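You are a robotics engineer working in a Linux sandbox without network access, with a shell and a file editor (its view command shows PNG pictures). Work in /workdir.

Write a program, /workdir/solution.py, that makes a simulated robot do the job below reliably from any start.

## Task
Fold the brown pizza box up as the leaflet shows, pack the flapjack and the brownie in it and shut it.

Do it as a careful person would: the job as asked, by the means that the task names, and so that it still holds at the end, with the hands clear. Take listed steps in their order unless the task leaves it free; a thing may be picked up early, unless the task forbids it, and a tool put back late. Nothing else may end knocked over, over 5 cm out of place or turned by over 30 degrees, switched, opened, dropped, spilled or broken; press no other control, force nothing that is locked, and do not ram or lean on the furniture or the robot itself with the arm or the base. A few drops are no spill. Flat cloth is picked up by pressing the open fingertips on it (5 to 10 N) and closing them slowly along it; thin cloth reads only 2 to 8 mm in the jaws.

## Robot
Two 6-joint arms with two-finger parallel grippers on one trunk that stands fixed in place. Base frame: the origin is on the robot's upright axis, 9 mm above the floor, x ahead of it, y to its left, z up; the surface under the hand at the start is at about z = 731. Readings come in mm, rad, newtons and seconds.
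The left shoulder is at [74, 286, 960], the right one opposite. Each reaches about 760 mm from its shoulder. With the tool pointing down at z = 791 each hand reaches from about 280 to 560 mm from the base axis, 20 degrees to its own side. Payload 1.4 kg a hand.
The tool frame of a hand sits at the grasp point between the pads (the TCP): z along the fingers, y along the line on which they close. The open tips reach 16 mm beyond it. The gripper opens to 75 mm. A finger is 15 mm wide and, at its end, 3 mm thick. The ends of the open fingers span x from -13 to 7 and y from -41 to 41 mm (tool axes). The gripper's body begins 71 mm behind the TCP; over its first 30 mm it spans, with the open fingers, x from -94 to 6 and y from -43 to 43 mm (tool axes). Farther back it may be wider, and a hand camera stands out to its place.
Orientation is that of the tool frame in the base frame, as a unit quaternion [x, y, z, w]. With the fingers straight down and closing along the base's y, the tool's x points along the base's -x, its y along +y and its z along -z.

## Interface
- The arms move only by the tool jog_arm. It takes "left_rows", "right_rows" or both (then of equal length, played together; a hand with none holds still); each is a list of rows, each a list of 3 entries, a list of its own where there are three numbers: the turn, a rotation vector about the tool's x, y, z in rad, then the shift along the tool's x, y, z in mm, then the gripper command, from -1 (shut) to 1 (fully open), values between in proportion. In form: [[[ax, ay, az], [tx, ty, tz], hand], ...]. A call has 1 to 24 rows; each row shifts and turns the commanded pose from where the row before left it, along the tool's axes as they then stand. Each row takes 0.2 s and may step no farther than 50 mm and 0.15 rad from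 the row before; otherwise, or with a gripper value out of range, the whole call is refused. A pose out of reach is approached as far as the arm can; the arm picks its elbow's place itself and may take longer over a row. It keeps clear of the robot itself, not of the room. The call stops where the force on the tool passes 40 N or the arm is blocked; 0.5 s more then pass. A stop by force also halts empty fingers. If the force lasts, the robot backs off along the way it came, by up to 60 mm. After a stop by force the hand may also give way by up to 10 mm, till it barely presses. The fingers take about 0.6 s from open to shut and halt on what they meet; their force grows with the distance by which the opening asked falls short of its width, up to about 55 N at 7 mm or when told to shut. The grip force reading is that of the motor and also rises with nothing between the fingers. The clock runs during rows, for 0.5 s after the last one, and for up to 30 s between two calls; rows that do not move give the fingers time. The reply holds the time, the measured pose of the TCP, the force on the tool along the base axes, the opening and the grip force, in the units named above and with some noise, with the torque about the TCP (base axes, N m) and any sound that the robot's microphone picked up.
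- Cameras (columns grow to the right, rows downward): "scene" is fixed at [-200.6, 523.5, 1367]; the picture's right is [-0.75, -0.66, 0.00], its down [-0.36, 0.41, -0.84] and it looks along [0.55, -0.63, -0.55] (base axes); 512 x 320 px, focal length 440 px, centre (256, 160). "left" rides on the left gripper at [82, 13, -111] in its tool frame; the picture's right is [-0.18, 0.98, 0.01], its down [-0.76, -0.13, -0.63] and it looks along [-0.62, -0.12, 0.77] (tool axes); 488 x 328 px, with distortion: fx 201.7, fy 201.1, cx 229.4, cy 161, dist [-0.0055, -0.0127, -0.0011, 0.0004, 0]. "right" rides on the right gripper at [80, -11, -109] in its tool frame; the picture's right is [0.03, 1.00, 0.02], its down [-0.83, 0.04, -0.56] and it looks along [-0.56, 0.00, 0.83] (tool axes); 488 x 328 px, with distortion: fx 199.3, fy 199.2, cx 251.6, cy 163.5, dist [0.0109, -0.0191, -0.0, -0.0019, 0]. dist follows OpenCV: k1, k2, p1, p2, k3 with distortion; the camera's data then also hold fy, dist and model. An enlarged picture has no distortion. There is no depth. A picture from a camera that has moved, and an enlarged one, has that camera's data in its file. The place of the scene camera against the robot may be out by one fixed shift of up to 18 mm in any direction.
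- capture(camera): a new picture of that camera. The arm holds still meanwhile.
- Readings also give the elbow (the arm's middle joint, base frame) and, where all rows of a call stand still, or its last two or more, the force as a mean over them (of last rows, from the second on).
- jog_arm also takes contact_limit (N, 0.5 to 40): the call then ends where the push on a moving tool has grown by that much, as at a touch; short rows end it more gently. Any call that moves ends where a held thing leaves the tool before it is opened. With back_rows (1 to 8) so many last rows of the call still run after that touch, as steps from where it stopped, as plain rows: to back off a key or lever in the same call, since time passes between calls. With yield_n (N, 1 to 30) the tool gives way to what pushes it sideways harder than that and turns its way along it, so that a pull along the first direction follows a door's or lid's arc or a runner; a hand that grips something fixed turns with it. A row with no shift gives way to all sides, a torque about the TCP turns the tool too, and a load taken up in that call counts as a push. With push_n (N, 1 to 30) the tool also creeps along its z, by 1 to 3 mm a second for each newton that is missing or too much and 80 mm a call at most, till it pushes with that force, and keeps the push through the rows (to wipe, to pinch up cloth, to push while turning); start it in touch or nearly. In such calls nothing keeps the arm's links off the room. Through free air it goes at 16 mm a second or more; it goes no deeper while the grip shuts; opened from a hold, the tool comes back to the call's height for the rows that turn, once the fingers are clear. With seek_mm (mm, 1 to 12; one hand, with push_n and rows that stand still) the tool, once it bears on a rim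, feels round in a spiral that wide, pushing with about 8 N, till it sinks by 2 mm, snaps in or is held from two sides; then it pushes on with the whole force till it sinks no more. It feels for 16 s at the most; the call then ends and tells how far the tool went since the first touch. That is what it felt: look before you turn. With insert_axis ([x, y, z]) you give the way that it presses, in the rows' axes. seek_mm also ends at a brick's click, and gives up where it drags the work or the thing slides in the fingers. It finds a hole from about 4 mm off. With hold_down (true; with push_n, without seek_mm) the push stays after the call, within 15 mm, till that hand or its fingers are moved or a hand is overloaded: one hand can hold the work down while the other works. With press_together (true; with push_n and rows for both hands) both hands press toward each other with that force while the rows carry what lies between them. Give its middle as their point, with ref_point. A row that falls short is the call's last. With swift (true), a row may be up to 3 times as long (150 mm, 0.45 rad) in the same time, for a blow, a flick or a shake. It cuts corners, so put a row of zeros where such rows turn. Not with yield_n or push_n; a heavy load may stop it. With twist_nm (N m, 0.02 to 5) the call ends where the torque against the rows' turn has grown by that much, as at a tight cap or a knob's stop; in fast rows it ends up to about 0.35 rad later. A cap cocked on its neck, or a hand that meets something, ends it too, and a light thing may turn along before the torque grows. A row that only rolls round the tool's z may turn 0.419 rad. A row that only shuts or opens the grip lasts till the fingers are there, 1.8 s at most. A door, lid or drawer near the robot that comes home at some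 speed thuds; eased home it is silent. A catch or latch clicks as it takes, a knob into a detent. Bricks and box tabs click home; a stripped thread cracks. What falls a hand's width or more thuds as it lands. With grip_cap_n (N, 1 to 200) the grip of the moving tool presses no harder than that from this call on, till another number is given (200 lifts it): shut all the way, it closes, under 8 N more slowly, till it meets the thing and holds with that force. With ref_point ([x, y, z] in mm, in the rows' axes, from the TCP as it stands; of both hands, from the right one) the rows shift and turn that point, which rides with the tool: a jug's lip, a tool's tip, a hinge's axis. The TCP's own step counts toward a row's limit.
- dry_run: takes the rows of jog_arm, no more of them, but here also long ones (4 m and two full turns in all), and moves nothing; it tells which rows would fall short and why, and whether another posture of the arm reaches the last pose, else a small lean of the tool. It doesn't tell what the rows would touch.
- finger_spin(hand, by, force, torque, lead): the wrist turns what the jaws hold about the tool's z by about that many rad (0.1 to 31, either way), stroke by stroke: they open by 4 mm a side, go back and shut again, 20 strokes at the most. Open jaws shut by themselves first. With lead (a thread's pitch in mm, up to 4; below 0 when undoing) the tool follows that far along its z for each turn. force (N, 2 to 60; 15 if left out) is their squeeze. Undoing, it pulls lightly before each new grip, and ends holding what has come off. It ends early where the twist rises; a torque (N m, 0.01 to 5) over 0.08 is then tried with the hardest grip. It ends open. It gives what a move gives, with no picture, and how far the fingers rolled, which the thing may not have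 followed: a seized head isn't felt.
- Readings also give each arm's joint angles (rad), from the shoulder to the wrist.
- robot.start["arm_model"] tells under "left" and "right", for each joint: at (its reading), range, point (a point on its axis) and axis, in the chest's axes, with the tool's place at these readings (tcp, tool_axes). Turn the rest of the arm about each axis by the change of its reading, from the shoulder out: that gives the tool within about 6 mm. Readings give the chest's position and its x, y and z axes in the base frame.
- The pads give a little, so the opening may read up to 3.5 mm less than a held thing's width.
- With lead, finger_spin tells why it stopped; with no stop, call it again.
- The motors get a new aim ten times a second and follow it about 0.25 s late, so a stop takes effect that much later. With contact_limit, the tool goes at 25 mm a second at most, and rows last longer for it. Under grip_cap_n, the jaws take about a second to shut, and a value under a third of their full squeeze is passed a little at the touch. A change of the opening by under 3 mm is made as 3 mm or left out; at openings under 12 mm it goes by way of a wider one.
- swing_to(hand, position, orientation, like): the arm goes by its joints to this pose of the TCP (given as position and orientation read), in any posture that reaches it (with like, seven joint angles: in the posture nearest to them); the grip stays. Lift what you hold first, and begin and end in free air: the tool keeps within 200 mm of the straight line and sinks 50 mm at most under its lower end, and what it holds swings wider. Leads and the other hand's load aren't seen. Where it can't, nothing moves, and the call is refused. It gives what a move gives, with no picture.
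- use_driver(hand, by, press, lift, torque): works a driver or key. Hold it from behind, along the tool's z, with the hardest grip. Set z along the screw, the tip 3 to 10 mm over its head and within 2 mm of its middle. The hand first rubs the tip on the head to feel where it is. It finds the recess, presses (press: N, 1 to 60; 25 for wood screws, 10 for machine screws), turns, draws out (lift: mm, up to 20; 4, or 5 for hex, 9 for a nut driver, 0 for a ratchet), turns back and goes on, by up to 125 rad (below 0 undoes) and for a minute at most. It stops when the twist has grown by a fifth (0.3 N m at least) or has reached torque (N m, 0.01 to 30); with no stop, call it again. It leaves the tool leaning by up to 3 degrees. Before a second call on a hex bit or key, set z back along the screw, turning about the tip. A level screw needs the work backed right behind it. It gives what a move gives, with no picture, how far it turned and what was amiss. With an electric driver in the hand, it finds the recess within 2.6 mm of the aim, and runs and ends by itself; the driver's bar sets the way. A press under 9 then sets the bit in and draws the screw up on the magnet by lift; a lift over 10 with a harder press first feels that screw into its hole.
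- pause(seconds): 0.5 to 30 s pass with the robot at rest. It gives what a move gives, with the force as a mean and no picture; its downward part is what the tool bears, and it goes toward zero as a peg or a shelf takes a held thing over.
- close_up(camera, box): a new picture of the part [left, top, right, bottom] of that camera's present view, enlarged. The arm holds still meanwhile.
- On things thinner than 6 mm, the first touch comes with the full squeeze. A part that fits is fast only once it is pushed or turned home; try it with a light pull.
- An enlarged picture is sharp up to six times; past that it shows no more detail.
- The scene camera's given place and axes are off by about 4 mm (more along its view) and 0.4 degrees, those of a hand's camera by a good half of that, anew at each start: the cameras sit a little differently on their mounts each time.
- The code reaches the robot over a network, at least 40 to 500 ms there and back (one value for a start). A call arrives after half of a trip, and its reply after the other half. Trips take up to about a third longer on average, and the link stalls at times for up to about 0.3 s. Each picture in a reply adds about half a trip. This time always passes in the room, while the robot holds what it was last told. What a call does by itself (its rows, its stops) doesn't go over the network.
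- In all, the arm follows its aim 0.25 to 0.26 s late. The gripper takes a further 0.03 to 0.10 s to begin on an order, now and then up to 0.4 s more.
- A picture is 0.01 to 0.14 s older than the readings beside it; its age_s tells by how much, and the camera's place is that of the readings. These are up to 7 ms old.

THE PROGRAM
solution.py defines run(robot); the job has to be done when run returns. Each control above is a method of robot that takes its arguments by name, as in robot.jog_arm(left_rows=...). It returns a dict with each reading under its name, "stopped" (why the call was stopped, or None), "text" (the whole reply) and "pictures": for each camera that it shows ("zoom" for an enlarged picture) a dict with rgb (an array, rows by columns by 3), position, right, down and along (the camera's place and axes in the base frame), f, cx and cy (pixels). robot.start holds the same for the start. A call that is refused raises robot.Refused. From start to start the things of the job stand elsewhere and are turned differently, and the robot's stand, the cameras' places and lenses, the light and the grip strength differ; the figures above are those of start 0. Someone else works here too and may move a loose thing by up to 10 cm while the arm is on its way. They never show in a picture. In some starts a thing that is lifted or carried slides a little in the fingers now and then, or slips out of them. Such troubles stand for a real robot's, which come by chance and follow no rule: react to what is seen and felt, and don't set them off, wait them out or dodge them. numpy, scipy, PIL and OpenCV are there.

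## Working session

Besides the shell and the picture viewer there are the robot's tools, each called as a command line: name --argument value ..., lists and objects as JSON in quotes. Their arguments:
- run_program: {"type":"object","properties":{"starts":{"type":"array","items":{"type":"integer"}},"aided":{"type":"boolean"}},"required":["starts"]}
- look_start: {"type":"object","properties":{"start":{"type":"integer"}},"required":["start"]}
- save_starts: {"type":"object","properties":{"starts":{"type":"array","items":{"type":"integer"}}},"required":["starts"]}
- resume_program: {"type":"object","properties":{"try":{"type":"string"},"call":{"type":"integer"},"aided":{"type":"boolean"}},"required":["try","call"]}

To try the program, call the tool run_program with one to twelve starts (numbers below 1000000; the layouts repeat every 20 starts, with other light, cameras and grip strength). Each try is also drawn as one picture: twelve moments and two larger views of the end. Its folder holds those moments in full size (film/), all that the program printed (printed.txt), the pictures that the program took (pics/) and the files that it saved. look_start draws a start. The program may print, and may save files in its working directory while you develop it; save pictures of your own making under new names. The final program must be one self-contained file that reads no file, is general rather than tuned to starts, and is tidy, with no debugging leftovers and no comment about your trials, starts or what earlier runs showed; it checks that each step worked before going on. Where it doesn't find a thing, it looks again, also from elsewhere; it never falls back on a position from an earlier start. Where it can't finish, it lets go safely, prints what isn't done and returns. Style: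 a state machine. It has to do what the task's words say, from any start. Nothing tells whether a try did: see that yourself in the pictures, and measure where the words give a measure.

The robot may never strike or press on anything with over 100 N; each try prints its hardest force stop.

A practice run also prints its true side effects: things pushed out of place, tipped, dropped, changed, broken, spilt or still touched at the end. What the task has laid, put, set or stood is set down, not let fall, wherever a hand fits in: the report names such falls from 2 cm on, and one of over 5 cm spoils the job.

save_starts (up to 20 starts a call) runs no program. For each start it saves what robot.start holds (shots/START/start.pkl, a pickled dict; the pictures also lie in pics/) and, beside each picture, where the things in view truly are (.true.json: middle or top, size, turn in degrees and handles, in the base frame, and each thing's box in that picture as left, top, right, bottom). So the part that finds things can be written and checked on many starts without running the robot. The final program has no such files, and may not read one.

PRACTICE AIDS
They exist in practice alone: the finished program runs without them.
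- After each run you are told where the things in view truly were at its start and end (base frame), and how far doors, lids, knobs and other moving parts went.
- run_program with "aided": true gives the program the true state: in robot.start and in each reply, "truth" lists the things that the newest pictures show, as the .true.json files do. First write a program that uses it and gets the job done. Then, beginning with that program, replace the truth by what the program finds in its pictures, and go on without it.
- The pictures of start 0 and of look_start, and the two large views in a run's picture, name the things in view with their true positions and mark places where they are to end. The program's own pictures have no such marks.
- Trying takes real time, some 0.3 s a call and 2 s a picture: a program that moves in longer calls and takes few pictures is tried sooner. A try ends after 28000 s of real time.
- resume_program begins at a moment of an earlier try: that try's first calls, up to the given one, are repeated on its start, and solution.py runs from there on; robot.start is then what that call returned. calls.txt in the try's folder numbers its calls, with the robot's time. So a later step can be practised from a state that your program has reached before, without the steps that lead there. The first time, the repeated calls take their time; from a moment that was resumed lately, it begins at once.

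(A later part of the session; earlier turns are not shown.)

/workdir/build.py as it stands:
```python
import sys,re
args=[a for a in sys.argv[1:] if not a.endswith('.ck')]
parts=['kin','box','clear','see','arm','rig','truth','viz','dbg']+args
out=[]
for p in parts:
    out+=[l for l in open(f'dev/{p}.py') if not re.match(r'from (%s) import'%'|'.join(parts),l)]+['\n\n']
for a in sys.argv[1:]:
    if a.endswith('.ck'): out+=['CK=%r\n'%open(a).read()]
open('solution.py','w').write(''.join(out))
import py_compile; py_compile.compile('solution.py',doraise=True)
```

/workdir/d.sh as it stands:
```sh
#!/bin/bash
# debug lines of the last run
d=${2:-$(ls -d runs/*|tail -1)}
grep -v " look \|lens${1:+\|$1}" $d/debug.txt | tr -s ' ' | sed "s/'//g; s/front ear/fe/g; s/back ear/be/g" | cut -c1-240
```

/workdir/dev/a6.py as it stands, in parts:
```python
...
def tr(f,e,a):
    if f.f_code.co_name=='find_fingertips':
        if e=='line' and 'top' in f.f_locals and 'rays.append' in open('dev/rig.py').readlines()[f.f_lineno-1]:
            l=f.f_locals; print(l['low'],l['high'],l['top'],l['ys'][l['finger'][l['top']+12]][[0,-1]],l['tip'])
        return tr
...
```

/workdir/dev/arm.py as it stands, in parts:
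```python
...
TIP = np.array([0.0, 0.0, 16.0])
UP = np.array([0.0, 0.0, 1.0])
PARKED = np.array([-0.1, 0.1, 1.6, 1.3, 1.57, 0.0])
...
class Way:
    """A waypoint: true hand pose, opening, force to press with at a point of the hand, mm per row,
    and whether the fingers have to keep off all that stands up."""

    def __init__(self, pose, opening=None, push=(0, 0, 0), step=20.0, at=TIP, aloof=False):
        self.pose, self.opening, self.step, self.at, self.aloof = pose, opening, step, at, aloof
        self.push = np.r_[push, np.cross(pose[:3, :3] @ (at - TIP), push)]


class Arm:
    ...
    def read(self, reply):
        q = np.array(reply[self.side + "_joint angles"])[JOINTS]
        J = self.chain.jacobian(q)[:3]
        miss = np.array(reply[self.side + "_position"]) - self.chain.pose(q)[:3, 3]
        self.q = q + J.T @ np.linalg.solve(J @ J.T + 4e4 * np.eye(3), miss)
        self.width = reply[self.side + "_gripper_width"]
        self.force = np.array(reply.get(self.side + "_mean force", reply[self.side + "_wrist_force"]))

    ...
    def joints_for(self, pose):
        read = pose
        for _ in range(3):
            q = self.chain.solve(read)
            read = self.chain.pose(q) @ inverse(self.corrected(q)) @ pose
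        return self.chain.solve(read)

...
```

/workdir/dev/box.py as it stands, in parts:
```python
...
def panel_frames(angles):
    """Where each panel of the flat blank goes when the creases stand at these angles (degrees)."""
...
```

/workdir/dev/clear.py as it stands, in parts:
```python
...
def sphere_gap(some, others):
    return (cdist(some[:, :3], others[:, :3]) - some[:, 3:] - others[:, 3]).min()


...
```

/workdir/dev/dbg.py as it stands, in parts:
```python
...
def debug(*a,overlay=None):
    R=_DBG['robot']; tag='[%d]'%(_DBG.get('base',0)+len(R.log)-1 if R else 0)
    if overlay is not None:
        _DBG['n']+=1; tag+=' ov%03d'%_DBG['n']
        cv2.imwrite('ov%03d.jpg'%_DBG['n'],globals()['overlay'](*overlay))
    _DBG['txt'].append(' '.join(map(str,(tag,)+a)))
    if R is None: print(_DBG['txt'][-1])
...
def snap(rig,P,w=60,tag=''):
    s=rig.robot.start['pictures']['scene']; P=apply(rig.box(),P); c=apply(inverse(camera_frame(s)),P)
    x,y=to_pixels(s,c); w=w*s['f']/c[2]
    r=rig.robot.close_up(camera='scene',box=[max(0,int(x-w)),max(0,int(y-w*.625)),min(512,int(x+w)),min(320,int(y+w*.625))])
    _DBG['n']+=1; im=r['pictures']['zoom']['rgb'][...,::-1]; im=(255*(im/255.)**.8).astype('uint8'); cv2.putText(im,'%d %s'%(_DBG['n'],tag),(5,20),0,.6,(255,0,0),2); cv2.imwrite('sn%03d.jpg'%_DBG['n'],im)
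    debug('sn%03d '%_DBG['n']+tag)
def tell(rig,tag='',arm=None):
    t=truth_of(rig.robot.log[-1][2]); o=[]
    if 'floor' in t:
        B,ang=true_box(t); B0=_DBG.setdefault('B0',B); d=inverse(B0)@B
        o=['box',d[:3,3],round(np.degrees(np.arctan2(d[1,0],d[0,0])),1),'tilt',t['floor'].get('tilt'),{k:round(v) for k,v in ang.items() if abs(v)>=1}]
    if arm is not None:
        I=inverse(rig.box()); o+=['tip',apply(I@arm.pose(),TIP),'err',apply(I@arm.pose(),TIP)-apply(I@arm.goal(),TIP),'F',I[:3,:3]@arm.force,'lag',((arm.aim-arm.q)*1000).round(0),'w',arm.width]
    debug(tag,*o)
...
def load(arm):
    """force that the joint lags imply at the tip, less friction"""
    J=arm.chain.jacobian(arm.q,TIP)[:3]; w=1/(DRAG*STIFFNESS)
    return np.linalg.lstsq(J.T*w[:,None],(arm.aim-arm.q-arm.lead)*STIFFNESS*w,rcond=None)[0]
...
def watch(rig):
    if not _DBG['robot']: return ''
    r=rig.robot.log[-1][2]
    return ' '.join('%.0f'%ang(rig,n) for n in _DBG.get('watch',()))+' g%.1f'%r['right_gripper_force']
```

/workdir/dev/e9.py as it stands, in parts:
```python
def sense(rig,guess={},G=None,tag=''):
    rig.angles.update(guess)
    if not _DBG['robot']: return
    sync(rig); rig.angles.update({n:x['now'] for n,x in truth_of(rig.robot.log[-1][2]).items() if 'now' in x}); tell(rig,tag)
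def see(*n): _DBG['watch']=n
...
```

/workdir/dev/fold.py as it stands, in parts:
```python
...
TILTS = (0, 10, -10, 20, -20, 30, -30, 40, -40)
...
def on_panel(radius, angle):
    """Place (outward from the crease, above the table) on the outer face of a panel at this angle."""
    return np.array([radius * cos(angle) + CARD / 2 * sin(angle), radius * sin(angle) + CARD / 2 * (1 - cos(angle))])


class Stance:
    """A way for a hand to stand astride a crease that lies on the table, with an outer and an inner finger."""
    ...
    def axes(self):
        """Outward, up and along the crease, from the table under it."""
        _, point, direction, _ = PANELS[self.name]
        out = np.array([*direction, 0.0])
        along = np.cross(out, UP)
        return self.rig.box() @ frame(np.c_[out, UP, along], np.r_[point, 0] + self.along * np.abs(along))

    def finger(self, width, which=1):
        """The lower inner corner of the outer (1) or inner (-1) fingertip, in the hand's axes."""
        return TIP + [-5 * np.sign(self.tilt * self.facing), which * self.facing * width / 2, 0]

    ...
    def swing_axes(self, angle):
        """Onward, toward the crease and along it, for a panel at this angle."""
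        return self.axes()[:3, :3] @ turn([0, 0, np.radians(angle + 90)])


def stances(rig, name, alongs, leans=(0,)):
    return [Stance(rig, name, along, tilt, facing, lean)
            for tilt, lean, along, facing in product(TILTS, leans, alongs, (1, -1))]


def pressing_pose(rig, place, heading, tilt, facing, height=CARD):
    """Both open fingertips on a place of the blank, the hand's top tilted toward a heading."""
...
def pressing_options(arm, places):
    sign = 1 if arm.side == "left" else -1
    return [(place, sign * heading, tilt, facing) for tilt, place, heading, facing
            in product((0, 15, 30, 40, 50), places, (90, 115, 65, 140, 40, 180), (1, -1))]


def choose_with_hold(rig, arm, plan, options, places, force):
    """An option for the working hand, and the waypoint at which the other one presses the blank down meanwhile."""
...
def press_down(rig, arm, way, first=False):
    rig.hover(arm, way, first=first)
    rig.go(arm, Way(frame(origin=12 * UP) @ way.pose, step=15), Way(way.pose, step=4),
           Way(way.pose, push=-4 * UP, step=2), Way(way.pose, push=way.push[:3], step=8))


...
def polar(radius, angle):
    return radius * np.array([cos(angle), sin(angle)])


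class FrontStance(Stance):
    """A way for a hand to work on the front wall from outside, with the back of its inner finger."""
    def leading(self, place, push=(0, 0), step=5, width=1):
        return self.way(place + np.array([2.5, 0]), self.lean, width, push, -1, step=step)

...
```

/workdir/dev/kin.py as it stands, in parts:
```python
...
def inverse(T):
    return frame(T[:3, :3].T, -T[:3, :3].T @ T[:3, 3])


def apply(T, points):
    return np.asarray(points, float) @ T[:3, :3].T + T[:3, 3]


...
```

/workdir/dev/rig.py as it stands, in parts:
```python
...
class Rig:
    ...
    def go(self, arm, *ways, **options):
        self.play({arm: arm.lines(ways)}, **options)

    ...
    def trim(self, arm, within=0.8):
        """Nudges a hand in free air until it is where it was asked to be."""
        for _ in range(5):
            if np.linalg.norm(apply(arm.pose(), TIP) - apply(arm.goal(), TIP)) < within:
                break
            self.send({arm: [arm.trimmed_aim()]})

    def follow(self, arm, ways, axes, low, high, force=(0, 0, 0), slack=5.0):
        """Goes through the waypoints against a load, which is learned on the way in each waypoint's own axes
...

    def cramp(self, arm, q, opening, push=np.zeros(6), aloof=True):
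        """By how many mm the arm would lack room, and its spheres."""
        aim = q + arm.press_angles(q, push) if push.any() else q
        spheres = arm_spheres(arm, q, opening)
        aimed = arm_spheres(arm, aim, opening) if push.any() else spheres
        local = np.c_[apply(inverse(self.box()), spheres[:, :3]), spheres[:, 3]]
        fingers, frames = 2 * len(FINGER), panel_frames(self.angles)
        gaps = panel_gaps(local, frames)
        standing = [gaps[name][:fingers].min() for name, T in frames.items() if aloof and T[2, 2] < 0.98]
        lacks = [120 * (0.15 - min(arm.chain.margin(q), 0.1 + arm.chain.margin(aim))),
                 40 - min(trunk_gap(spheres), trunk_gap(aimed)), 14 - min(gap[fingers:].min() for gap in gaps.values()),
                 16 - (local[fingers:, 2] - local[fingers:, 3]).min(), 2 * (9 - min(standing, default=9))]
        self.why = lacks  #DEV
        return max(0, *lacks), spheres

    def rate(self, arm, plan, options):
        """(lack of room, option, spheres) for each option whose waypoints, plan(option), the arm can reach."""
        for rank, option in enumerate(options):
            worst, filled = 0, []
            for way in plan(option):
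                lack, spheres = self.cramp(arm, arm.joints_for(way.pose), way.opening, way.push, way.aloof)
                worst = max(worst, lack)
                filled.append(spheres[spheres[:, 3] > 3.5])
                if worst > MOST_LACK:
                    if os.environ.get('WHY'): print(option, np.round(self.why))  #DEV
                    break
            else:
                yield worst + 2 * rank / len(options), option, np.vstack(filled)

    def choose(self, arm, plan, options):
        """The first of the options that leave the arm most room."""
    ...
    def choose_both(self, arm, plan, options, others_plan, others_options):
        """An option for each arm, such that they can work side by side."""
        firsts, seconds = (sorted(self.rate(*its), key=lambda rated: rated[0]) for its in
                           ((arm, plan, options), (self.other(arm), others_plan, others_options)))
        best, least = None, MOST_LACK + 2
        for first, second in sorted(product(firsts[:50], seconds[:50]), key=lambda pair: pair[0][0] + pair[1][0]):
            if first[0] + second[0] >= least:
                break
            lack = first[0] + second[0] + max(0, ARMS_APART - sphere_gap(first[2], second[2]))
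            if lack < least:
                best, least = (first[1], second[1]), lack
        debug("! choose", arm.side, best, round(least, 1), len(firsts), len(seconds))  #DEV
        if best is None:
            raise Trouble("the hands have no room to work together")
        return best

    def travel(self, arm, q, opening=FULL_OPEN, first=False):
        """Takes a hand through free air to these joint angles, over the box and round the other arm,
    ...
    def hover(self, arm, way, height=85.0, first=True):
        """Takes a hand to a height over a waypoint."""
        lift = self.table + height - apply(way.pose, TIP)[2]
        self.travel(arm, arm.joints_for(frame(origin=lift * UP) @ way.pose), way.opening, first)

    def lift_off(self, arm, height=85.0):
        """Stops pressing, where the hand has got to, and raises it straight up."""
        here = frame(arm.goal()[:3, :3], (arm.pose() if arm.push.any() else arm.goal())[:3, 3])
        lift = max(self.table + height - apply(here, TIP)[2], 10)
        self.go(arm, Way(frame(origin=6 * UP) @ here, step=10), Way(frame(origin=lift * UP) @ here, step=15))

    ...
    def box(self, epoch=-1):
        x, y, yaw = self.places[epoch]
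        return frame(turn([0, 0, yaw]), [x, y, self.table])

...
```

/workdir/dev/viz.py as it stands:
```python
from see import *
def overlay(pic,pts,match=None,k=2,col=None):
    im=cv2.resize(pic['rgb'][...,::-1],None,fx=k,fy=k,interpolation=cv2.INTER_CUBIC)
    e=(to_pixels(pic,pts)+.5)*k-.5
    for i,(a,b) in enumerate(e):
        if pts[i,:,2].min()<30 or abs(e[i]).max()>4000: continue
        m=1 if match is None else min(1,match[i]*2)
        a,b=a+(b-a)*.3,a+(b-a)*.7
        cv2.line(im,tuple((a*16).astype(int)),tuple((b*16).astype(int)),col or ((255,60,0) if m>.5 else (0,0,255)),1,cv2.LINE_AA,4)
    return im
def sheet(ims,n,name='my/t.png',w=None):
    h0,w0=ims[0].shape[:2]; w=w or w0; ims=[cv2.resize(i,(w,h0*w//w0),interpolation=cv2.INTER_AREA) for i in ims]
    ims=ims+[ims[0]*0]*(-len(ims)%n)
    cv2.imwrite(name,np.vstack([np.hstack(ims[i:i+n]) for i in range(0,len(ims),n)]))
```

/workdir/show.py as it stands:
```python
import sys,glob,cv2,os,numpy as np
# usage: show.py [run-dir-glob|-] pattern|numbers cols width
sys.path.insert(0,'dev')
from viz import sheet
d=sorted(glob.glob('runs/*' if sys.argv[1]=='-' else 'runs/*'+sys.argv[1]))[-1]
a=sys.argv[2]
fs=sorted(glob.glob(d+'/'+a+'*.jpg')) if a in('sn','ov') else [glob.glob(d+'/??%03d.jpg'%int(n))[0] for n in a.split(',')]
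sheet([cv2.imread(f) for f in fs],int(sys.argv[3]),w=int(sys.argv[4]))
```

resume_program --try "043_start9" --call 436 --aided true

```text
start 9: the program ran to its end; ended at 1195 s after 61 calls; force stops 0; side effects: none; picture: runs/044_start9/film.png
truly, at the start (base frame, mm): brown pizza box middle [367.0, -165.0, 742.0], turned 173.0 degrees; flapjack middle [423.0, 169.0, 761.0], turned 75.0 degrees; brown pizza box inside top [367.0, -167.0, 744.0], turned 173.0 degrees; brownie middle [338.0, 215.0, 761.0], turned -106.0 degrees; brown pizza box right side middle [257.0, -151.0, 742.0], turned to 0.0 degrees (shut 90.0, open 0.0); brown pizza box right front ear middle [272.0, -35.0, 742.0], turned to -0.0 degrees (shut 90.0, open 0.0); brown pizza box front wall middle [382.0, -50.0, 742.0], turned to -0.0 degrees (shut 90.0, open 0.0); brown pizza box right back ear middle [243.0, -265.0, 742.0], turned to 0.0 degrees (shut 90.0, open 0.0); brown pizza box back wall middle [353.0, -280.0, 742.0], turned to -0.0 degrees (shut 90.0, open 0.0); brown pizza box wall top middle [385.0, -23.0, 742.0], turned to -0.0 degrees (shut 90.0, open 0.0); brown pizza box inner wall middle [388.0, 4.0, 742.0], turned to 0.0 degrees (shut 90.0, open 0.0); brown pizza box left side middle [477.0, -179.0, 742.0], turned to 0.0 degrees (shut 90.0, open 0.0); brown pizza box left front ear middle [492.0, -62.0, 742.0], turned to -0.0 degrees (shut 90.0, open 0.0); brown pizza box left back ear middle [462.0, -293.0, 742.0], turned to 0.0 degrees (shut 90.0, open 0.0); brown pizza box right lid wing middle [239.0, -380.0, 742.0], turned to 0.0 degrees (shut 90.0, open 0.0); brown pizza box lid middle [339.0, -389.0, 742.0], turned to 0.0 degrees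 (shut 90.0, open 0.0)
truly, at the end (base frame, mm): brown pizza box middle [357.0, -85.0, 742.0], turned 177.0 degrees; flapjack middle [423.0, 169.0, 761.0], turned 75.0 degrees; brown pizza box inside top [357.0, -87.0, 744.0], turned 177.0 degrees; brownie middle [338.0, 215.0, 761.0], turned -106.0 degrees; brown pizza box wall top middle [362.0, 3.0, 791.0], turned to 86.8 degrees (shut 90.0, open 0.0); brown pizza box inner wall middle [362.0, -1.0, 767.0], turned to 92.3 degrees (shut 90.0, open 0.0); brown pizza box front wall middle [363.0, 6.0, 767.0], turned to 89.4 degrees (shut 90.0, open 0.0); brown pizza box left front ear middle [420.0, 0.0, 767.0], turned to 89.6 degrees (shut 90.0, open 0.0); brown pizza box left side middle [444.0, -90.0, 767.0], turned to 89.1 degrees (shut 90.0, open 0.0); brown pizza box right front ear middle [305.0, 6.0, 767.0], turned to 89.6 degrees (shut 90.0, open 0.0); brown pizza box right side middle [271.0, -81.0, 767.0], turned to 89.1 degrees (shut 90.0, open 0.0); brown pizza box lid flap middle [347.0, -277.0, 913.0], turned to 103.5 degrees (shut 90.0, open 0.0); brown pizza box left back ear middle [413.0, -174.0, 767.0], turned to 96.4 degrees (shut 90.0, open 0.0); brown pizza box left lid wing middle [430.0, -249.0, 841.0], turned to 91.1 degrees (shut 90.0, open 0.0); brown pizza box right back ear middle [293.0, -169.0, 767.0], turned to 92.4 degrees (shut 90.0, open 0.0); brown pizza box right lid wing middle [267.0, -240.0, 841.0], turned to 91.2 degrees (shut 90.0, open 0.0)
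truly, parts that move: brown pizza box right side turns from 90 (shut) to 0 (open) degrees: 0 at the start, 0 to 89.4 on the way, 89.1 at the end; brown pizza box right front ear turns from 90 (shut) to 0 (open) degrees: -0 at the start, -0 to 111.7 on the way, 89.6 at the end; brown pizza box front wall turns from 90 (shut) to 0 (open) degrees: -0 at the start, -0 to 94 on the way, 89.4 at the end; brown pizza box right back ear turns from 90 (shut) to 0 (open) degrees: 0 at the start, 0 to 163.4 on the way, 92.4 at the end; brown pizza box back wall turns from 90 (shut) to 0 (open) degrees: -0 at the start, -0.2 to 11.2 on the way, 11.2 at the end; brown pizza box wall top turns from 90 (shut) to 0 (open) degrees: -0 at the start, -0 to 88.6 on the way, 86.8 at the end; brown pizza box inner wall turns from 90 (shut) to 0 (open) degrees: 0 at the start, 0 to 120.6 on the way, 92.3 at the end; brown pizza box left side turns from 90 (shut) to 0 (open) degrees: 0 at the start, 0 to 89.2 on the way, 89.1 at the end
```

```bash
cd /workdir; ./d.sh 'choose' | sed 's/fe.: [0-9]*,* *//g;s/\(top\|inner\|front\): [0-9]*,* *//g' | head -70; python3 show.py - sn 3 480
```

```text
[437] sn001 
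[437] box [-18.9 67.5 0.5] 4.6 tilt 0 {flap: 104, wing-: 91, be-: 75, wing+: 91, be+: 81, side-: 89, side+: 89, }
[449] grip box [-18.8 67.5 0.2] 4.6 tilt 0 {flap: 103, side+: 89, side-: 89, wing-: 91, wing+: 91, be+: 81} tip [ -1. -306.3 25.1] err [-1.1 0.7 -1.2] F [-0.5 -0.4 -0.2] lag [ 8. -22. -11. 6.
[450] up box [-18.1 67. 0.2] 5.0 tilt 0 {flap: 80, side+: 89, side-: 89, lid: 30, wing-: 91, wing+: 91, be+: 81} tip [ 0. -250.1 152.5] err [-0. -5.5 -1. ] F [-4.8 -4.2 -1.1] lag [ 19. 21. -2
[451] box [-18.6 66.5 0.2] 4.6 tilt 0 {flap: 93, side+: 89, side-: 89, lid: 6, wing+: 91, wing-: 91, be+: 81}
[452] sn002 
[452] checkpoint s_lift call 452
[458] follow 0 [1. 2. 0.] [ 1.1 -3.3 -2.8] nan 6 114 81 nan g38.1
[459] follow 1 [ 1.2 1.4 -0.3] [-1.4 -4.6 -1.9] nan 8 104 81 nan g38.4
[460] follow 2 [ 1. 0.3 -0.5] [ 1.5 -1.1 3.5] nan 8 104 81 75 g38.8
[461] follow 3 [ 1.2 0. -0.1] [-0.1 -1.2 -1. ] -0 8 104 81 75 g38.6
[462] follow 4 [ 1.2 0. -0.2] [-0.2 -0. 1.3] -0 8 nan 81 75 g38.7
[463] follow 5 [ 1.2 0. -0.1] [-0.1 -1.6 -0.9] -0 nan nan 81 75 g38.5
[464] follow 6 [ 1.2 0. -0.2] [-1.1 -2.7 -1. ] -0 nan nan 81 75 g38.3
[465] follow 7 [ 1. 0. -0.3] [ 1.3 -1.1 2.2] -0 nan nan 81 75 g37.9
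[465] top box [-18.6 66.2 0.2] 4.5 tilt 0 {side+: 89, side-: 89, be+: 81, be-: 75, wing+: 91} tip [ 2.2 -54.4 194.7] err [ 2.1 -1.5 -0.7] F [-5.8 -1.9 -0.9] lag [ 20. 14. -15. -20. 18. 26.] w
[466] sn003 
[468] box [-18.6 66.2 0.6] 4.5 tilt 0 {side-: 89, side+: 89, be+: 81, be-: 75, flap: 104, wing+: 91}
[469] sn004 
[469] checkpoint s_back call 469
[471] hold box [-18.5 66.3 0.3] 4.5 tilt 0 {side-: 89, side+: 89, flap: 104, wing+: 91, wing-: 91, lid: 8} tip [-2.4 88.8 49.7] err [-2.3 2.8 -3.9] F [ 0.2 1. 15.4] lag [ 0. 69. 30. 81. 53. -
[474] box [-18.3 68.7 6.4] 4.4 tilt 7 {flap: 104, lid: 80, wing+: 91, wing-: 91, side-: 89, side+: 89, be-: 75} tip [ -0.4 -110.2 191.8] err [-0.4 -8.8 -5.9] F [ 0.8 -3.2 -3.1] lag [ 21. -29.
[475] 10 nan 91 104 91 91 g38.6
[476] 20 nan 90 104 91 91 g38.3
[477] 30 nan 91 104 98 102 g38.6
[478] 40 nan 99 104 100 104 g38.4
[479] 50 nan 108 104 100 104 g38.2
[482] sn005 
[483] 60 11 54 nan 91 nan g38.3
[484] 68 11 54 nan 91 nan g38.1
[485] 74 11 54 nan 91 nan g38.4
[486] 78 11 54 nan 91 nan g38.2
[487] 82 11 54 nan 91 nan g38.5
[488] 86 11 54 nan 91 nan g39.0
[489] 90 11 54 nan 91 nan g37.9
[490] F 4 box [-19.9 77.7 0.3] 4.0 tilt 0 {side+: 89, side-: 89, be+: 96, be-: 92, back: 11, wing+: 91, lid: 54} tip [ 5.8 51.9 45.7] err [ 5.7 -5.4 -5.4] F [-2.2 -3.1 2.4] lag [ 18. 22. 0. -
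[491] F 8 box [-19.9 77.7 0.3] 4.0 tilt 0 {side+: 89, side-: 89, be+: 96, be-: 92, back: 11, wing+: 91, lid: 54} tip [ 9. 51.4 40.9] err [ 8.9 -5.9 -10.2] F [ 0.7 -0.2 2.7] lag [ 18. 31. 8. -
[492] F 14 box [-19.9 77.7 0.3] 4.0 tilt 0 {side+: 89, side-: 89, be+: 96, be-: 92, back: 11, lid: 54, wing+: 91} tip [ 6.8 45.9 25. ] err [ 6.7 -11.4 -26.1] F [ 0.3 -1. 2.6] lag [ 18. 23. 14
[493] F 20 box [-19.9 77.7 0.3] 4.0 tilt 0 {side+: 89, side-: 89, be+: 96, be-: 92, back: 11, lid: 54, wing+: 91} tip [ 4.8 39.8 11. ] err [ 4.7 -17.5 -40.1] F [1.5 0.5 3.1] lag [ 15. 23. 15.
[494] sn006 
[495] box [-19.6 77.8 0.3] 4.0 tilt 0 {side+: 89, side-: 89, flap: 104, be+: 96, wing+: 91, be-: 92, lid: 54}
[496] box [-19.6 77.8 0.3] 4.0 tilt 0 {side+: 89, side-: 89, flap: 104, be+: 96, wing+: 91, be-: 92, wing-: 91}
[497] sn007 
[497] checkpoint s_shut call 497
```

```bash
cd /workdir
cat > dev/e11.py <<'E'
def lid_point(st,back,lid,v,z=0.0,panel='lid'):
    T=inverse(st.axes())@st.rig.box()@panel_frames({**st.rig.angles,'back':back,'lid':lid})[panel]
    return apply(T,(0,v,z))[:2]
def s_lift(rig):
    L,R=rig.arms; see('back','lid','flap','wing+','wing-'); arm=R
    def at(s,a,w=1.5,z=20,F=0):
        way=s.way((w/2-0.5,z),-1,w); T=rig.box()@panel_frames({'back':a})['back']
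        return Way(T@inverse(rig.box())@way.pose,w,F*T[:3,:3]@[0,-1,1],8)
    st,hold=choose_with_hold(rig,R,lambda s:[at(s,0,20,85),at(s,0),at(s,58)],stances(rig,'wing+',(45,)),[(0,20),(0,45),(-30,45)],14)
    rig.travel(L,PARKED)
    rig.hover(R,at(st,0,20)); press_down(rig,L,hold)
    rig.go(R,at(st,0,20,45),grip_cap_n=200); rig.trim(R,1.5); rig.go(R,at(st,0,20),at(st,0),rest=3); tell(rig,'grip',R)
    rig.go(R,*[at(st,a,F=2.5) for a in (10,22,34,46,58)]); tell(rig,'up',R); snap(rig,(0,-60,80),300)
    rig.go(R,at(st,42),at(st,30),at(st,30,20),at(st,30,20,60)); sense(rig,{'back':27,'lid':3})
def s_back(rig):
    L,R=rig.arms; see('back','lid','flap','back ear+','back ear-'); arm=R
    a0=rig.angles['back']
    st=rig.choose(R,lambda s:[s.leading((225,60)),s.leading(on_panel(40,a0)),s.leading(on_panel(40,92),(-8,0))],[FrontStance(rig,'back',0,t,f,l) for l in (58,50) for t in TILTS for f in (1,-1)])
    rig.travel(R,R.joints_for(st.leading((225,60)).pose),1)
    rig.go(R,st.leading((90,22),step=15),st.leading(on_panel(40,a0)+(12,0),step=10)); rig.trim(R,2); snap(rig,(0,-100,80),300)
    angles=np.linspace(a0+6,92,5)
    rig.follow(R,[st.leading(on_panel(40,a)) for a in angles],map(st.swing_axes,angles),(2,-1,-2),(12,1,2),(5,0,0))
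    tell(rig,'top',R)
    rig.go(R,st.leading(polar(42,60),step=8),st.leading((70,35),step=12))
    rig.lift_off(L); sense(rig,{'back':48,'lid':12})
def s_shut(rig):
    L,R=rig.arms; see('back','lid','flap','wing+','wing-'); arm=R
    def stop(o): return [Way(pressing_pose(rig,*o,34),60),Way(pressing_pose(rig,*o,85),60)]
    st,o=rig.choose_both(R,lambda s:[s.way((70,33),58,75),s.way((2,36),58,75),s.way((2,36),10,75,(-6,-10))],stances(rig,'back',(0,)),stop,[((0,107),90,t,f) for t in (30,40,20) for f in (1,-1)])
    rig.hover(L,stop(o)[0],first=False); rig.go(L,stop(o)[0]); rig.trim(L,2); tell(rig,'hold',L)
    rig.go(R,st.way((80,30),58,75,step=10),st.way((45,30),58,75,step=8))
    rig.go(L,Way(pressing_pose(rig,(0,102),*o[1:],34),60,rig.box()[:3,:3]@[0,-1,0]))
    for a in (55,70,82,92):
        rig.go(R,st.way(on_panel(37,a),58,75,polar(a/18,a+90))); tell(rig,'b %d'%a,R)
    snap(rig,(0,0,50),220)
    for lean in (48,38,30,24,19,15,11,8):
        rig.go(R,st.way((1,37),lean,75,(-6,0))); debug(lean,watch(rig))
    snap(rig,(0,0,50),220)
    for F in (4,8,14,20):
        w=st.way((1,37),8,75,(-6,-F)); rig.go(R,Way(w.pose,75,w.push[:3],5,st.finger(75,-1))); tell(rig,'F %d'%F,R)
    snap(rig,(0,0,50),220)
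    rig.lift_off(R,200); sense(rig)
STEPS=[0]*9+[s_lift,s_back,s_shut]
E
python3 build.py fold e9 e11 runs/043_start9/s_flap.ck; python3 mock.py 9
```

```text
[0] ! choose right (('wing+', 45, 40, -1, 0), ((-30, 45), 90, 30, -1)) 5.1 4 38
[0] ! choose right None 15.0
[0] ! the right hand has no room to work
9 ok 25.400000000000002 s
```

```bash
cd /workdir; WHY=1 python3 mock.py 9 | grep "'back', 0, .*, 5[08])\|^('wing" | grep -- "-1, " | head -30; python3 - <<'E'
import pickle,numpy as np
s=pickle.load(open('shots/9/start.pkl','rb')); print(np.round(s['arm_model']['right']['range'],2))
E
```

```text
('wing+', 45, 0, -1, 0) [  34. -147.   -3.  -50.    0.]
('wing+', 45, -10, -1, 0) [  62. -119.   17.  -29.    0.]
('wing+', 45, -20, -1, 0) [103. -81.  48.  10.   0.]
('wing+', 45, -30, -1, 0) [141. -55.  43.  42.   0.]
('wing+', 45, -40, -1, 0) [ -53. -184.   24.  -13.    0.]
('back', 0, 0, -1, 58) [ 27. -78. -47. -52.   0.]
('back', 0, 10, -1, 58) [-44. -32.  45. -11.   0.]
('back', 0, -10, -1, 58) [  48. -101.  -39.  -45.    0.]
('back', 0, 20, -1, 58) [-42. -15.  45. -10.   0.]
('back', 0, -20, -1, 58) [  72. -115.  -31.  -35.    0.]
('back', 0, 30, -1, 58) [-39.  -5.  45.  -7.   0.]
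('back', 0, -30, -1, 58) [110. -82. -20. -25.   0.]
('back', 0, 40, -1, 58) [-30.  16. -45. -44.   0.]
('back', 0, -40, -1, 58) [117. -85.  -2. -13.   0.]
('back', 0, 0, -1, 50) [-64. -49.  33. -24.   0.]
('back', 0, 10, -1, 50) [-60. -32.  36. -25.   0.]
('back', 0, -10, -1, 50) [ 28. -96. -38. -56.   0.]
('back', 0, 20, -1, 50) [-59. -14.  37. -23.   0.]
('back', 0, -20, -1, 50) [  52. -123.  -28.  -45.    0.]
('back', 0, 30, -1, 50) [-35.  -2.  33. -20.   0.]
('back', 0, -30, -1, 50) [  79. -116.  -19.  -33.    0.]
('back', 0, 40, -1, 50) [-41.  17. -45. -50.   0.]
('back', 0, -40, -1, 50) [109. -92.  -2. -20.   0.]
[[-2.58  3.02]
 [-1.54  2.06]
 [ 0.    0.  ]
 [ 0.03  3.05]
 [-1.54  1.54]
 [ 0.03  3.11]
 [-2.06  2.06]]
```

```bash
cd /workdir; python3 - <<'E'
p='dev/e11.py'; s=open(p).read()
s=s.replace("    a0=rig.angles['back']\n","    a0=rig.angles['back']; keep=rig.angles; rig.angles={**keep,'back':90,'lid':20}\n")
s=s.replace("    rig.travel(R,R.joints_for(st.leading((225,60)).pose),1)","    rig.angles=keep; rig.travel(R,R.joints_for(st.leading((225,60)).pose),1)")
s=s.replace("    st,o=rig.choose_both","    rig.angles.update(back=90,lid=90)\n    st,o=rig.choose_both")
open(p,'w').write(s)
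E
python3 build.py fold e9 e11 runs/043_start9/s_flap.ck; python3 mock.py 9
```

```text
[0] ! choose right (('wing+', 45, 40, -1, 0), ((-30, 45), 90, 30, -1)) 5.1 4 38
[0] ! choose right ('back', 0, 20, -1, 58) 0.4
[0] ! choose right (('back', 0, 0, -1, 0), ((0, 107), 90, 30, -1)) 0.4 5 3
9 ok 61.0 s
```

resume_program --try "043_start9" --call 436 --aided true

```text
start 9: the program ran to its end; ended at 1089 s after 17 calls; force stops 1, the hardest at 40 N; side effects: bake box is still touched; picture: runs/045_start9/film.png
truly, at the start (base frame, mm): brown pizza box middle [367.0, -165.0, 742.0], turned 173.0 degrees; flapjack middle [423.0, 169.0, 761.0], turned 75.0 degrees; brown pizza box inside top [367.0, -167.0, 744.0], turned 173.0 degrees; brownie middle [338.0, 215.0, 761.0], turned -106.0 degrees; brown pizza box right side middle [257.0, -151.0, 742.0], turned to 0.0 degrees (shut 90.0, open 0.0); brown pizza box right front ear middle [272.0, -35.0, 742.0], turned to -0.0 degrees (shut 90.0, open 0.0); brown pizza box front wall middle [382.0, -50.0, 742.0], turned to -0.0 degrees (shut 90.0, open 0.0); brown pizza box right back ear middle [243.0, -265.0, 742.0], turned to 0.0 degrees (shut 90.0, open 0.0); brown pizza box back wall middle [353.0, -280.0, 742.0], turned to -0.0 degrees (shut 90.0, open 0.0); brown pizza box wall top middle [385.0, -23.0, 742.0], turned to -0.0 degrees (shut 90.0, open 0.0); brown pizza box inner wall middle [388.0, 4.0, 742.0], turned to 0.0 degrees (shut 90.0, open 0.0); brown pizza box left side middle [477.0, -179.0, 742.0], turned to 0.0 degrees (shut 90.0, open 0.0); brown pizza box left front ear middle [492.0, -62.0, 742.0], turned to -0.0 degrees (shut 90.0, open 0.0); brown pizza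 box left back ear middle [462.0, -293.0, 742.0], turned to 0.0 degrees (shut 90.0, open 0.0); brown pizza box right lid wing middle [239.0, -380.0, 742.0], turned to 0.0 degrees (shut 90.0, open 0.0); brown pizza box lid middle [339.0, -389.0, 742.0], turned to 0.0 degrees (shut 90.0, open 0.0)
truly, at the end (base frame, mm): brown pizza box middle [357.0, -96.0, 742.0], turned 177.0 degrees; flapjack middle [423.0, 169.0, 761.0], turned 75.0 degrees; brown pizza box inside top [357.0, -98.0, 744.0], turned 177.0 degrees; brownie middle [338.0, 215.0, 761.0], turned -106.0 degrees; brown pizza box inner wall middle [361.0, -11.0, 767.0], turned to 92.4 degrees (shut 90.0, open 0.0); brown pizza box wall top middle [361.0, -7.0, 791.0], turned to 86.8 degrees (shut 90.0, open 0.0); brown pizza box left lid wing middle [428.0, -325.0, 775.0], turned to 90.3 degrees (shut 90.0, open 0.0); brown pizza box right side middle [270.0, -92.0, 767.0], turned to 88.9 degrees (shut 90.0, open 0.0); brown pizza box left back ear middle [413.0, -191.0, 767.0], turned to 80.7 degrees (shut 90.0, open 0.0); brown pizza box lid middle [346.0, -321.0, 756.0], turned to 8.1 degrees (shut 90.0, open 0.0); brown pizza box left side middle [444.0, -100.0, 767.0], turned to 89.0 degrees (shut 90.0, open 0.0); brown pizza box back wall middle [352.0, -212.0, 743.0], turned to 0.7 degrees (shut 90.0, open 0.0); brown pizza box right back ear middle [292.0, -188.0, 767.0], turned to 75.6 degrees (shut 90.0, open 0.0); brown pizza box lid flap middle [343.0, -399.0, 788.0], turned to 103.5 degrees (shut 90.0, open 0.0); brown pizza box right lid wing middle [265.0, -317.0, 775.0], turned to 91.1 degrees (shut 90.0, open 0.0); tray bake board middle [384.0, 174.0, 746.0], turned -115.0 degrees
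truly, parts that move: brown pizza box right side turns from 90 (shut) to 0 (open) degrees: 0 at the start, 0 to 89.1 on the way, 88.9 at the end; brown pizza box right front ear turns from 90 (shut) to 0 (open) degrees: -0 at the start, -0 to -0 on the way, -0 at the end; brown pizza box front wall turns from 90 (shut) to 0 (open) degrees: -0 at the start, -0 to -0 on the way, -0 at the end; brown pizza box right back ear turns from 90 (shut) to 0 (open) degrees: 0 at the start, 0 to 76.9 on the way, 75.6 at the end; brown pizza box back wall turns from 90 (shut) to 0 (open) degrees: -0 at the start, -0 to 17.6 on the way, 0.7 at the end; brown pizza box wall top turns from 90 (shut) to 0 (open) degrees: -0 at the start, -0 to 86.9 on the way, 86.8 at the end; brown pizza box inner wall turns from 90 (shut) to 0 (open) degrees: 0 at the start, 0 to 92.4 on the way, 92.4 at the end; brown pizza box left side turns from 90 (shut) to 0 (open) degrees: 0 at the start, 0 to 89 on the way, 89 at the end
```

```bash
cd /workdir; ./d.sh 'choose' | sed 's/fe.: [0-9]*,* *//g;s/\(top\|inner\|front\|side.\): [0-9]*,* *//g;s/ lag.*//' | head -70; python3 show.py - sn 3 480
```

```text
[437] sn001 
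[437] box [-18.9 67.5 0.5] 4.6 tilt 0 {flap: 104, wing-: 91, be-: 75, wing+: 91, be+: 81, }
[449] grip box [-18.9 67.3 0.1] 4.4 tilt 0 {wing+: 91, be+: 81, flap: 104, be-: 75, wing-: 91} tip [ 81. -193. 22.2] err [-0.9 -2. -1. ] F [-1.1 0.5 2.4]
[450] up box [-19.3 73.9 24.3] 4.4 tilt 7 {wing+: 91, be+: 81, lid: 36, back: 17, flap: 104, be-: 77, wing-: 91} tip [ 80.6 -142.2 101.2] err [ -1.2 -16.3 3.8] F [-7.2 -7.8 -3.4]
[451] sn002 
[452] ! a move was cut short: stopped in row 10 (left hand): the force on the tool passed its limit at 40 N (the readings are from after the stop); the commanded pose is now the measured one
[453] sn003 
```

```bash
cd /workdir; python3 - <<'E'
p='dev/e11.py'; s=open(p).read()
s=s.replace("at(s,0),at(s,58)],stances(rig,'wing+',(45,)),[(0,20),(0,45),(-30,45)],14)","at(s,0),at(s,76)],stances(rig,'wing+',(45,)),[(-20,-35),(-40,-35)],16)")
s=s.replace("rig.go(R,*[at(st,a,F=2.5) for a in (10,22,34,46,58)]);","A=(12,28,44,60,76); rig.follow(R,[at(st,a) for a in A],[Stance(rig,'back',0,0,1).swing_axes(a+10) for a in A],(0,-5,-1),(5,-5,1),(1.5,-5,0));")
s=s.replace("rig.go(R,at(st,42),at(st,30),at(st,30,20),at(st,30,20,60))","rig.go(R,at(st,60),at(st,44),at(st,32),at(st,32,20),at(st,32,20,60))")
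open(p,'w').write(s)
E
python3 build.py fold e9 e11 runs/043_start9/s_flap.ck; python3 mock.py 9
```

```text
[0] ! choose right None 15.0 1 27
[0] ! the hands have no room to work together
9 ok 0.0 s
```

```bash
cd /workdir; python3 - <<'E'
p='dev/rig.py'; s=open(p).read()
s=s.replace("""            lack = first[0] + second[0] + max(""","""            if os.environ.get('WHY'): print('pair', first[1], second[1], round(first[0]), round(second[0]), round(sphere_gap(first[2], second[2])))  #DEV
            lack = first[0] + second[0] + max(""")
open(p,'w').write(s)
E
python3 build.py fold e9 e11 runs/043_start9/s_flap.ck; WHY=1 python3 mock.py 9 | grep "^pair\|^('wing" | head -50
```

```text
('wing+', 45, 0, 1, 0) [ 121. -109.   13.  -19.    0.]
('wing+', 45, 0, -1, 0) [118. -60.  45.  -3.   0.]
('wing+', 45, 10, 1, 0) [  96. -148.   -0.  -42.    0.]
('wing+', 45, 10, -1, 0) [ 90. -82.  11. -35.   0.]
('wing+', 45, -10, 1, 0) [160. -73.   7.   1.   0.]
('wing+', 45, -10, -1, 0) [140. -51.  45.  24.   0.]
('wing+', 45, 20, 1, 0) [  73. -179.  -24.  -71.    0.]
('wing+', 45, 20, -1, 0) [  51. -127.  -11.  -58.    0.]
('wing+', 45, -20, 1, 0) [183. -58.  22.  21.   0.]
('wing+', 45, -20, -1, 0) [163. -44.  50.  49.   0.]
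('wing+', 45, 30, 1, 0) [  54. -203.  -53. -100.    0.]
('wing+', 45, 30, -1, 0) [  25. -158.  -33.  -80.    0.]
('wing+', 45, -30, 1, 0) [203. -47.  27.  37.   0.]
('wing+', 45, -30, -1, 0) [186. -39.  44.  68.   0.]
('wing+', 45, 40, 1, 0) [ -64. -182.   17.  -13.    0.]
('wing+', 45, -40, 1, 0) [221. -39.  54.  50.   0.]
('wing+', 45, -40, -1, 0) [ -53. -184.   24.  -13.    0.]
pair ('wing+', 45, 40, -1, 0) ((-20, -35), 40, 0, 1) 6 0 -68
pair ('wing+', 45, 40, -1, 0) ((-40, -35), 40, 0, 1) 6 0 -70
pair ('wing+', 45, 40, -1, 0) ((-20, -35), 90, 15, -1) 6 0 -78
pair ('wing+', 45, 40, -1, 0) ((-20, -35), 115, 15, -1) 6 0 -77
pair ('wing+', 45, 40, -1, 0) ((-20, -35), 65, 15, -1) 6 0 -77
pair ('wing+', 45, 40, -1, 0) ((-20, -35), 140, 15, -1) 6 1 -77
pair ('wing+', 45, 40, -1, 0) ((-20, -35), 40, 15, -1) 6 1 -71
pair ('wing+', 45, 40, -1, 0) ((-40, -35), 140, 15, -1) 6 1 -64
pair ('wing+', 45, 40, -1, 0) ((-40, -35), 40, 15, 1) 6 1 -74
pair ('wing+', 45, 40, -1, 0) ((-20, -35), 90, 30, -1) 6 1 -33
pair ('wing+', 45, 40, -1, 0) ((-40, -35), 40, 30, -1) 6 1 -71
pair ('wing+', 45, 40, -1, 0) ((-20, -35), 40, 30, -1) 6 2 -65
pair ('wing+', 45, 40, -1, 0) ((-20, -35), 90, 40, -1) 6 2 -42
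pair ('wing+', 45, 40, -1, 0) ((-20, -35), 115, 30, -1) 6 3 -35
pair ('wing+', 45, 40, -1, 0) ((-20, -35), 65, 30, -1) 6 3 -55
pair ('wing+', 45, 40, -1, 0) ((-40, -35), 65, 30, -1) 6 3 -42
pair ('wing+', 45, 40, -1, 0) ((-20, -35), 140, 30, -1) 6 6 -31
pair ('wing+', 45, 40, -1, 0) ((-40, -35), 90, 15, -1) 6 7 -65
pair ('wing+', 45, 40, -1, 0) ((-20, -35), 65, 15, 1) 6 8 -47
```

```bash
cd /workdir
python3 - <<'E'
p='dev/e11.py'; s=open(p).read()
a=s.index('def s_lift'); b=s.index('def s_shut')
s=s[:a]+'''def s_lift(rig):
    L,R=rig.arms; see('back','lid','flap','wing+','wing-'); arm=R
    def at(s,a,w=1.5,z=20):
        way=s.way((w/2-0.5,z),-1,w); T=rig.box()@panel_frames({'lid':a})['lid']
        return Way(T@inverse(rig.box())@way.pose,w,step=10)
    st,hold=choose_with_hold(rig,R,lambda s:[at(s,0,20,85),at(s,0),at(s,46)],stances(rig,'wing+',(-15,)),[(0,-10),(-20,0),(0,10)],16)
    rig.travel(L,PARKED)
    rig.hover(R,at(st,0,20)); press_down(rig,L,hold)
    rig.go(R,at(st,0,20,45),grip_cap_n=200); rig.trim(R,1.5); rig.go(R,at(st,0,20),at(st,0),rest=3); tell(rig,'grip',R)
    rig.go(R,*[at(st,a) for a in (12,24,35,46)]); tell(rig,'up',R)
    rig.go(R,at(st,32),at(st,18),at(st,18,20),at(st,18,20,60)); sense(rig,{'back':0,'lid':14})
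def s_back(rig):
    L,R=rig.arms; see('back','lid','flap','back ear+','back ear-'); arm=R
    l0=rig.angles['lid']; keep=rig.angles; rig.angles={**keep,'back':90,'lid':20}
    st=rig.choose(R,lambda s:[s.leading((240,70)),s.leading((230,12)),s.leading((50,5)),s.leading(on_panel(40,92),(-8,0))],[FrontStance(rig,'back',0,t,f,l) for l in (54,50) for t in TILTS for f in (1,-1)])
    rig.angles=keep; rig.travel(R,R.joints_for(st.leading((240,70)).pose),1)
    under=lambda d,a:(48,0)+polar(d,a)
    rig.go(R,st.leading((235,14),step=15),st.leading((195,14),step=12),*[st.leading(under(d,a),step=15) for d,a in ((145,25),(135,45),(110,62),(25,62))]); rig.trim(R,1.5); tell(rig,'under',R)
    rig.go(R,st.way((56,0),st.lean,1,(0,-3),step=5),st.way((51,0),st.lean,1,(-6,-2),step=4)); tell(rig,'wedge',R); snap(rig,(0,-140,30),150)
    angles=[10,22,36,50,64,78,92]
    rig.follow(R,[st.leading(polar(50,a)+(0,3) if a<30 else on_panel(44,a)) for a in angles],map(st.swing_axes,angles),(2,1,-2),(10,6,2),(4,6,0))
    tell(rig,'top',R); snap(rig,(0,-100,80),300)
    rig.go(R,st.leading(polar(44,60),step=8),st.leading((70,35),step=12))
    rig.lift_off(L); sense(rig,{'back':48,'lid':12})
'''+s[b:]
open(p,'w').write(s)
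E
python3 build.py fold e9 e11 runs/043_start9/s_flap.ck; python3 mock.py 9
```

```text
[0] ! choose right (('wing+', -15, 20, 1, 0), ((-20, 0), 65, 0, -1)) 0.9 10 67
[0] ! choose right ('back', 0, 20, -1, 54) 0.4
[0] ! choose right (('back', 0, 0, -1, 0), ((0, 107), 90, 30, -1)) 0.4 5 3
9 ok 69.0 s
```

```bash
cd /workdir; python3 - <<'E'
p='dev/arm.py'; s=open(p).read()
s=s.replace("and whether the fingers have to keep off all that stands up.","and the only standing panels that the fingers may touch (None: any).").replace("at=TIP, aloof=False):","at=TIP, touch=None):").replace("self.at, self.aloof = pose, opening, step, at, aloof","self.at, self.touch = pose, opening, step, at, touch")
open(p,'w').write(s)
p='dev/rig.py'; s=open(p).read()
s=s.replace("push=np.zeros(6), aloof=True)","push=np.zeros(6), touch=())").replace("way.aloof","way.touch")
s=s.replace("for name, T in frames.items() if aloof and T[2, 2] < 0.98]","for name, T in frames.items()\n                    if touch is not None and name not in touch and T[2, 2] < 0.98]")
open(p,'w').write(s)
p='dev/fold.py'; s=open(p).read()
s=s.replace("aloof=True","touch=()")
open(p,'w').write(s)
p='dev/e11.py'; s=open(p).read()
s=s.replace("@way.pose,w,step=10)","@way.pose,w,step=10,touch=None if a else ('wing+',))")
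s=s.replace("st,hold=choose_with_hold(rig,R,lambda s:[at(s,0,20,85),at(s,0),at(s,46)],stances(rig,'wing+',(-15,)),[(0,-10),(-20,0),(0,10)],16)\n    rig.travel(L,PARKED)\n    rig.hover(R,at(st,0,20)); press_down(rig,L,hold)",
"""keep=rig.angles; rig.angles={**keep,'back':90,'lid':35}
    plan=lambda o:[Way(pressing_pose(rig,*o),50,-16*UP,touch=())]
    hold=plan(rig.choose(L,plan,pressing_options(L,[(0,0),(0,15),(0,30)])))[0]; rig.angles=keep
    press_down(rig,L,hold)
    st=rig.choose(R,lambda s:[at(s,0,20,85),at(s,0,20),at(s,46)],stances(rig,'wing+',(-15,10)))
    rig.hover(R,at(st,0,20),first=False)""")
open(p,'w').write(s)
E
python3 build.py fold e9 e11 runs/043_start9/s_flap.ck; python3 mock.py 9
```

```text
[0] ! choose left ((0, 30), 90, 40, -1) 1.7
[0] ! choose right ('wing+', -15, 0, -1, 0) 0.1
[0] ! choose right ('back', 0, 20, -1, 54) 0.4
[0] ! choose right (('back', 0, 0, -1, 0), ((0, 107), 90, 30, -1)) 0.4 5 3
9 ok 58.6 s
```

```bash
cd /workdir; sed -i "s/\[(0,0),(0,15),(0,30)\]/[(0,12)]/; s/'lid':35}/'lid':25}/; s/50,-16\*UP,touch/50,-18*UP,touch/" dev/e11.py; python3 build.py fold e9 e11 runs/043_start9/s_flap.ck; python3 mock.py 9
```

```text
[0] ! choose left ((0, 12), 90, 40, -1) 9.4
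[0] ! choose right ('wing+', -15, 0, -1, 0) 0.1
[0] ! choose right ('back', 0, 20, -1, 54) 0.4
[0] ! choose right (('back', 0, 0, -1, 0), ((0, 107), 90, 30, -1)) 0.4 5 3
9 ok 58.6 s
```

resume_program --try "043_start9" --call 436 --aided true

```text
start 9: the program ran to its end; ended at 1175 s after 70 calls; force stops 0; side effects: bake box lid is still touched; bake box front is still touched; picture: runs/046_start9/film.png
truly, at the start (base frame, mm): brown pizza box middle [367.0, -165.0, 742.0], turned 173.0 degrees; flapjack middle [423.0, 169.0, 761.0], turned 75.0 degrees; brown pizza box inside top [367.0, -167.0, 744.0], turned 173.0 degrees; brownie middle [338.0, 215.0, 761.0], turned -106.0 degrees; brown pizza box right side middle [257.0, -151.0, 742.0], turned to 0.0 degrees (shut 90.0, open 0.0); brown pizza box right front ear middle [272.0, -35.0, 742.0], turned to -0.0 degrees (shut 90.0, open 0.0); brown pizza box front wall middle [382.0, -50.0, 742.0], turned to -0.0 degrees (shut 90.0, open 0.0); brown pizza box right back ear middle [243.0, -265.0, 742.0], turned to 0.0 degrees (shut 90.0, open 0.0); brown pizza box back wall middle [353.0, -280.0, 742.0], turned to -0.0 degrees (shut 90.0, open 0.0); brown pizza box wall top middle [385.0, -23.0, 742.0], turned to -0.0 degrees (shut 90.0, open 0.0); brown pizza box inner wall middle [388.0, 4.0, 742.0], turned to 0.0 degrees (shut 90.0, open 0.0); brown pizza box left side middle [477.0, -179.0, 742.0], turned to 0.0 degrees (shut 90.0, open 0.0); brown pizza box left front ear middle [492.0, -62.0, 742.0], turned to -0.0 degrees (shut 90.0, open 0.0); brown pizza box left back ear middle [462.0, -293.0, 742.0], turned to 0.0 degrees (shut 90.0, open 0.0); brown pizza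 box right lid wing middle [239.0, -380.0, 742.0], turned to 0.0 degrees (shut 90.0, open 0.0); brown pizza box lid middle [339.0, -389.0, 742.0], turned to 0.0 degrees (shut 90.0, open 0.0)
truly, at the end (base frame, mm): brown pizza box middle [358.0, -87.0, 742.0], turned 178.0 degrees; brown pizza box inside top [358.0, -88.0, 744.0], turned 178.0 degrees; brownie middle [338.0, 215.0, 761.0], turned -106.0 degrees; brown pizza box lid flap middle [356.0, -168.0, 948.0], turned to 103.9 degrees (shut 90.0, open 0.0); brown pizza box front wall middle [361.0, 5.0, 767.0], turned to 89.5 degrees (shut 90.0, open 0.0); brown pizza box wall top middle [361.0, 2.0, 791.0], turned to 84.6 degrees (shut 90.0, open 0.0); brown pizza box inner wall middle [361.0, -2.0, 767.0], turned to 94.5 degrees (shut 90.0, open 0.0); brown pizza box right front ear middle [303.0, 3.0, 767.0], turned to 89.9 degrees (shut 90.0, open 0.0); brown pizza box lid middle [355.0, -196.0, 869.0], turned to 40.0 degrees (shut 90.0, open 0.0); brown pizza box left lid wing middle [437.0, -179.0, 870.0], turned to 91.0 degrees (shut 90.0, open 0.0); brown pizza box right lid wing middle [274.0, -174.0, 870.0], turned to 91.1 degrees (shut 90.0, open 0.0); brown pizza box right side middle [271.0, -84.0, 767.0], turned to 88.8 degrees (shut 90.0, open 0.0); brown pizza box left side middle [445.0, -89.0, 767.0], turned to 88.8 degrees (shut 90.0, open 0.0); tray bake board middle [384.0, 174.0, 746.0], turned -115.0 degrees; brown pizza box back wall middle [355.0, -192.0, 763.0], turned to 56.1 degrees (shut 90.0, open 0.0); brown pizza box left back ear middle [415.0, -177.0, 767.0], turned to 89.3 degrees (shut 90.0, open 0.0)
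truly, parts that move: brown pizza box right side turns from 90 (shut) to 0 (open) degrees: 0 at the start, 0 to 89.1 on the way, 88.8 at the end; brown pizza box right front ear turns from 90 (shut) to 0 (open) degrees: -0 at the start, -0 to 89.9 on the way, 89.9 at the end; brown pizza box front wall turns from 90 (shut) to 0 (open) degrees: -0 at the start, -0 to 89.5 on the way, 89.5 at the end; brown pizza box right back ear turns from 90 (shut) to 0 (open) degrees: 0 at the start, 0 to 90.1 on the way, 86.7 at the end; brown pizza box back wall turns from 90 (shut) to 0 (open) degrees: -0 at the start, -0 to 90.6 on the way, 56.1 at the end; brown pizza box wall top turns from 90 (shut) to 0 (open) degrees: -0 at the start, -0 to 86.9 on the way, 84.6 at the end; brown pizza box inner wall turns from 90 (shut) to 0 (open) degrees: 0 at the start, 0 to 94.5 on the way, 94.5 at the end; brown pizza box left side turns from 90 (shut) to 0 (open) degrees: 0 at the start, 0 to 89 on the way, 88.8 at the end
```

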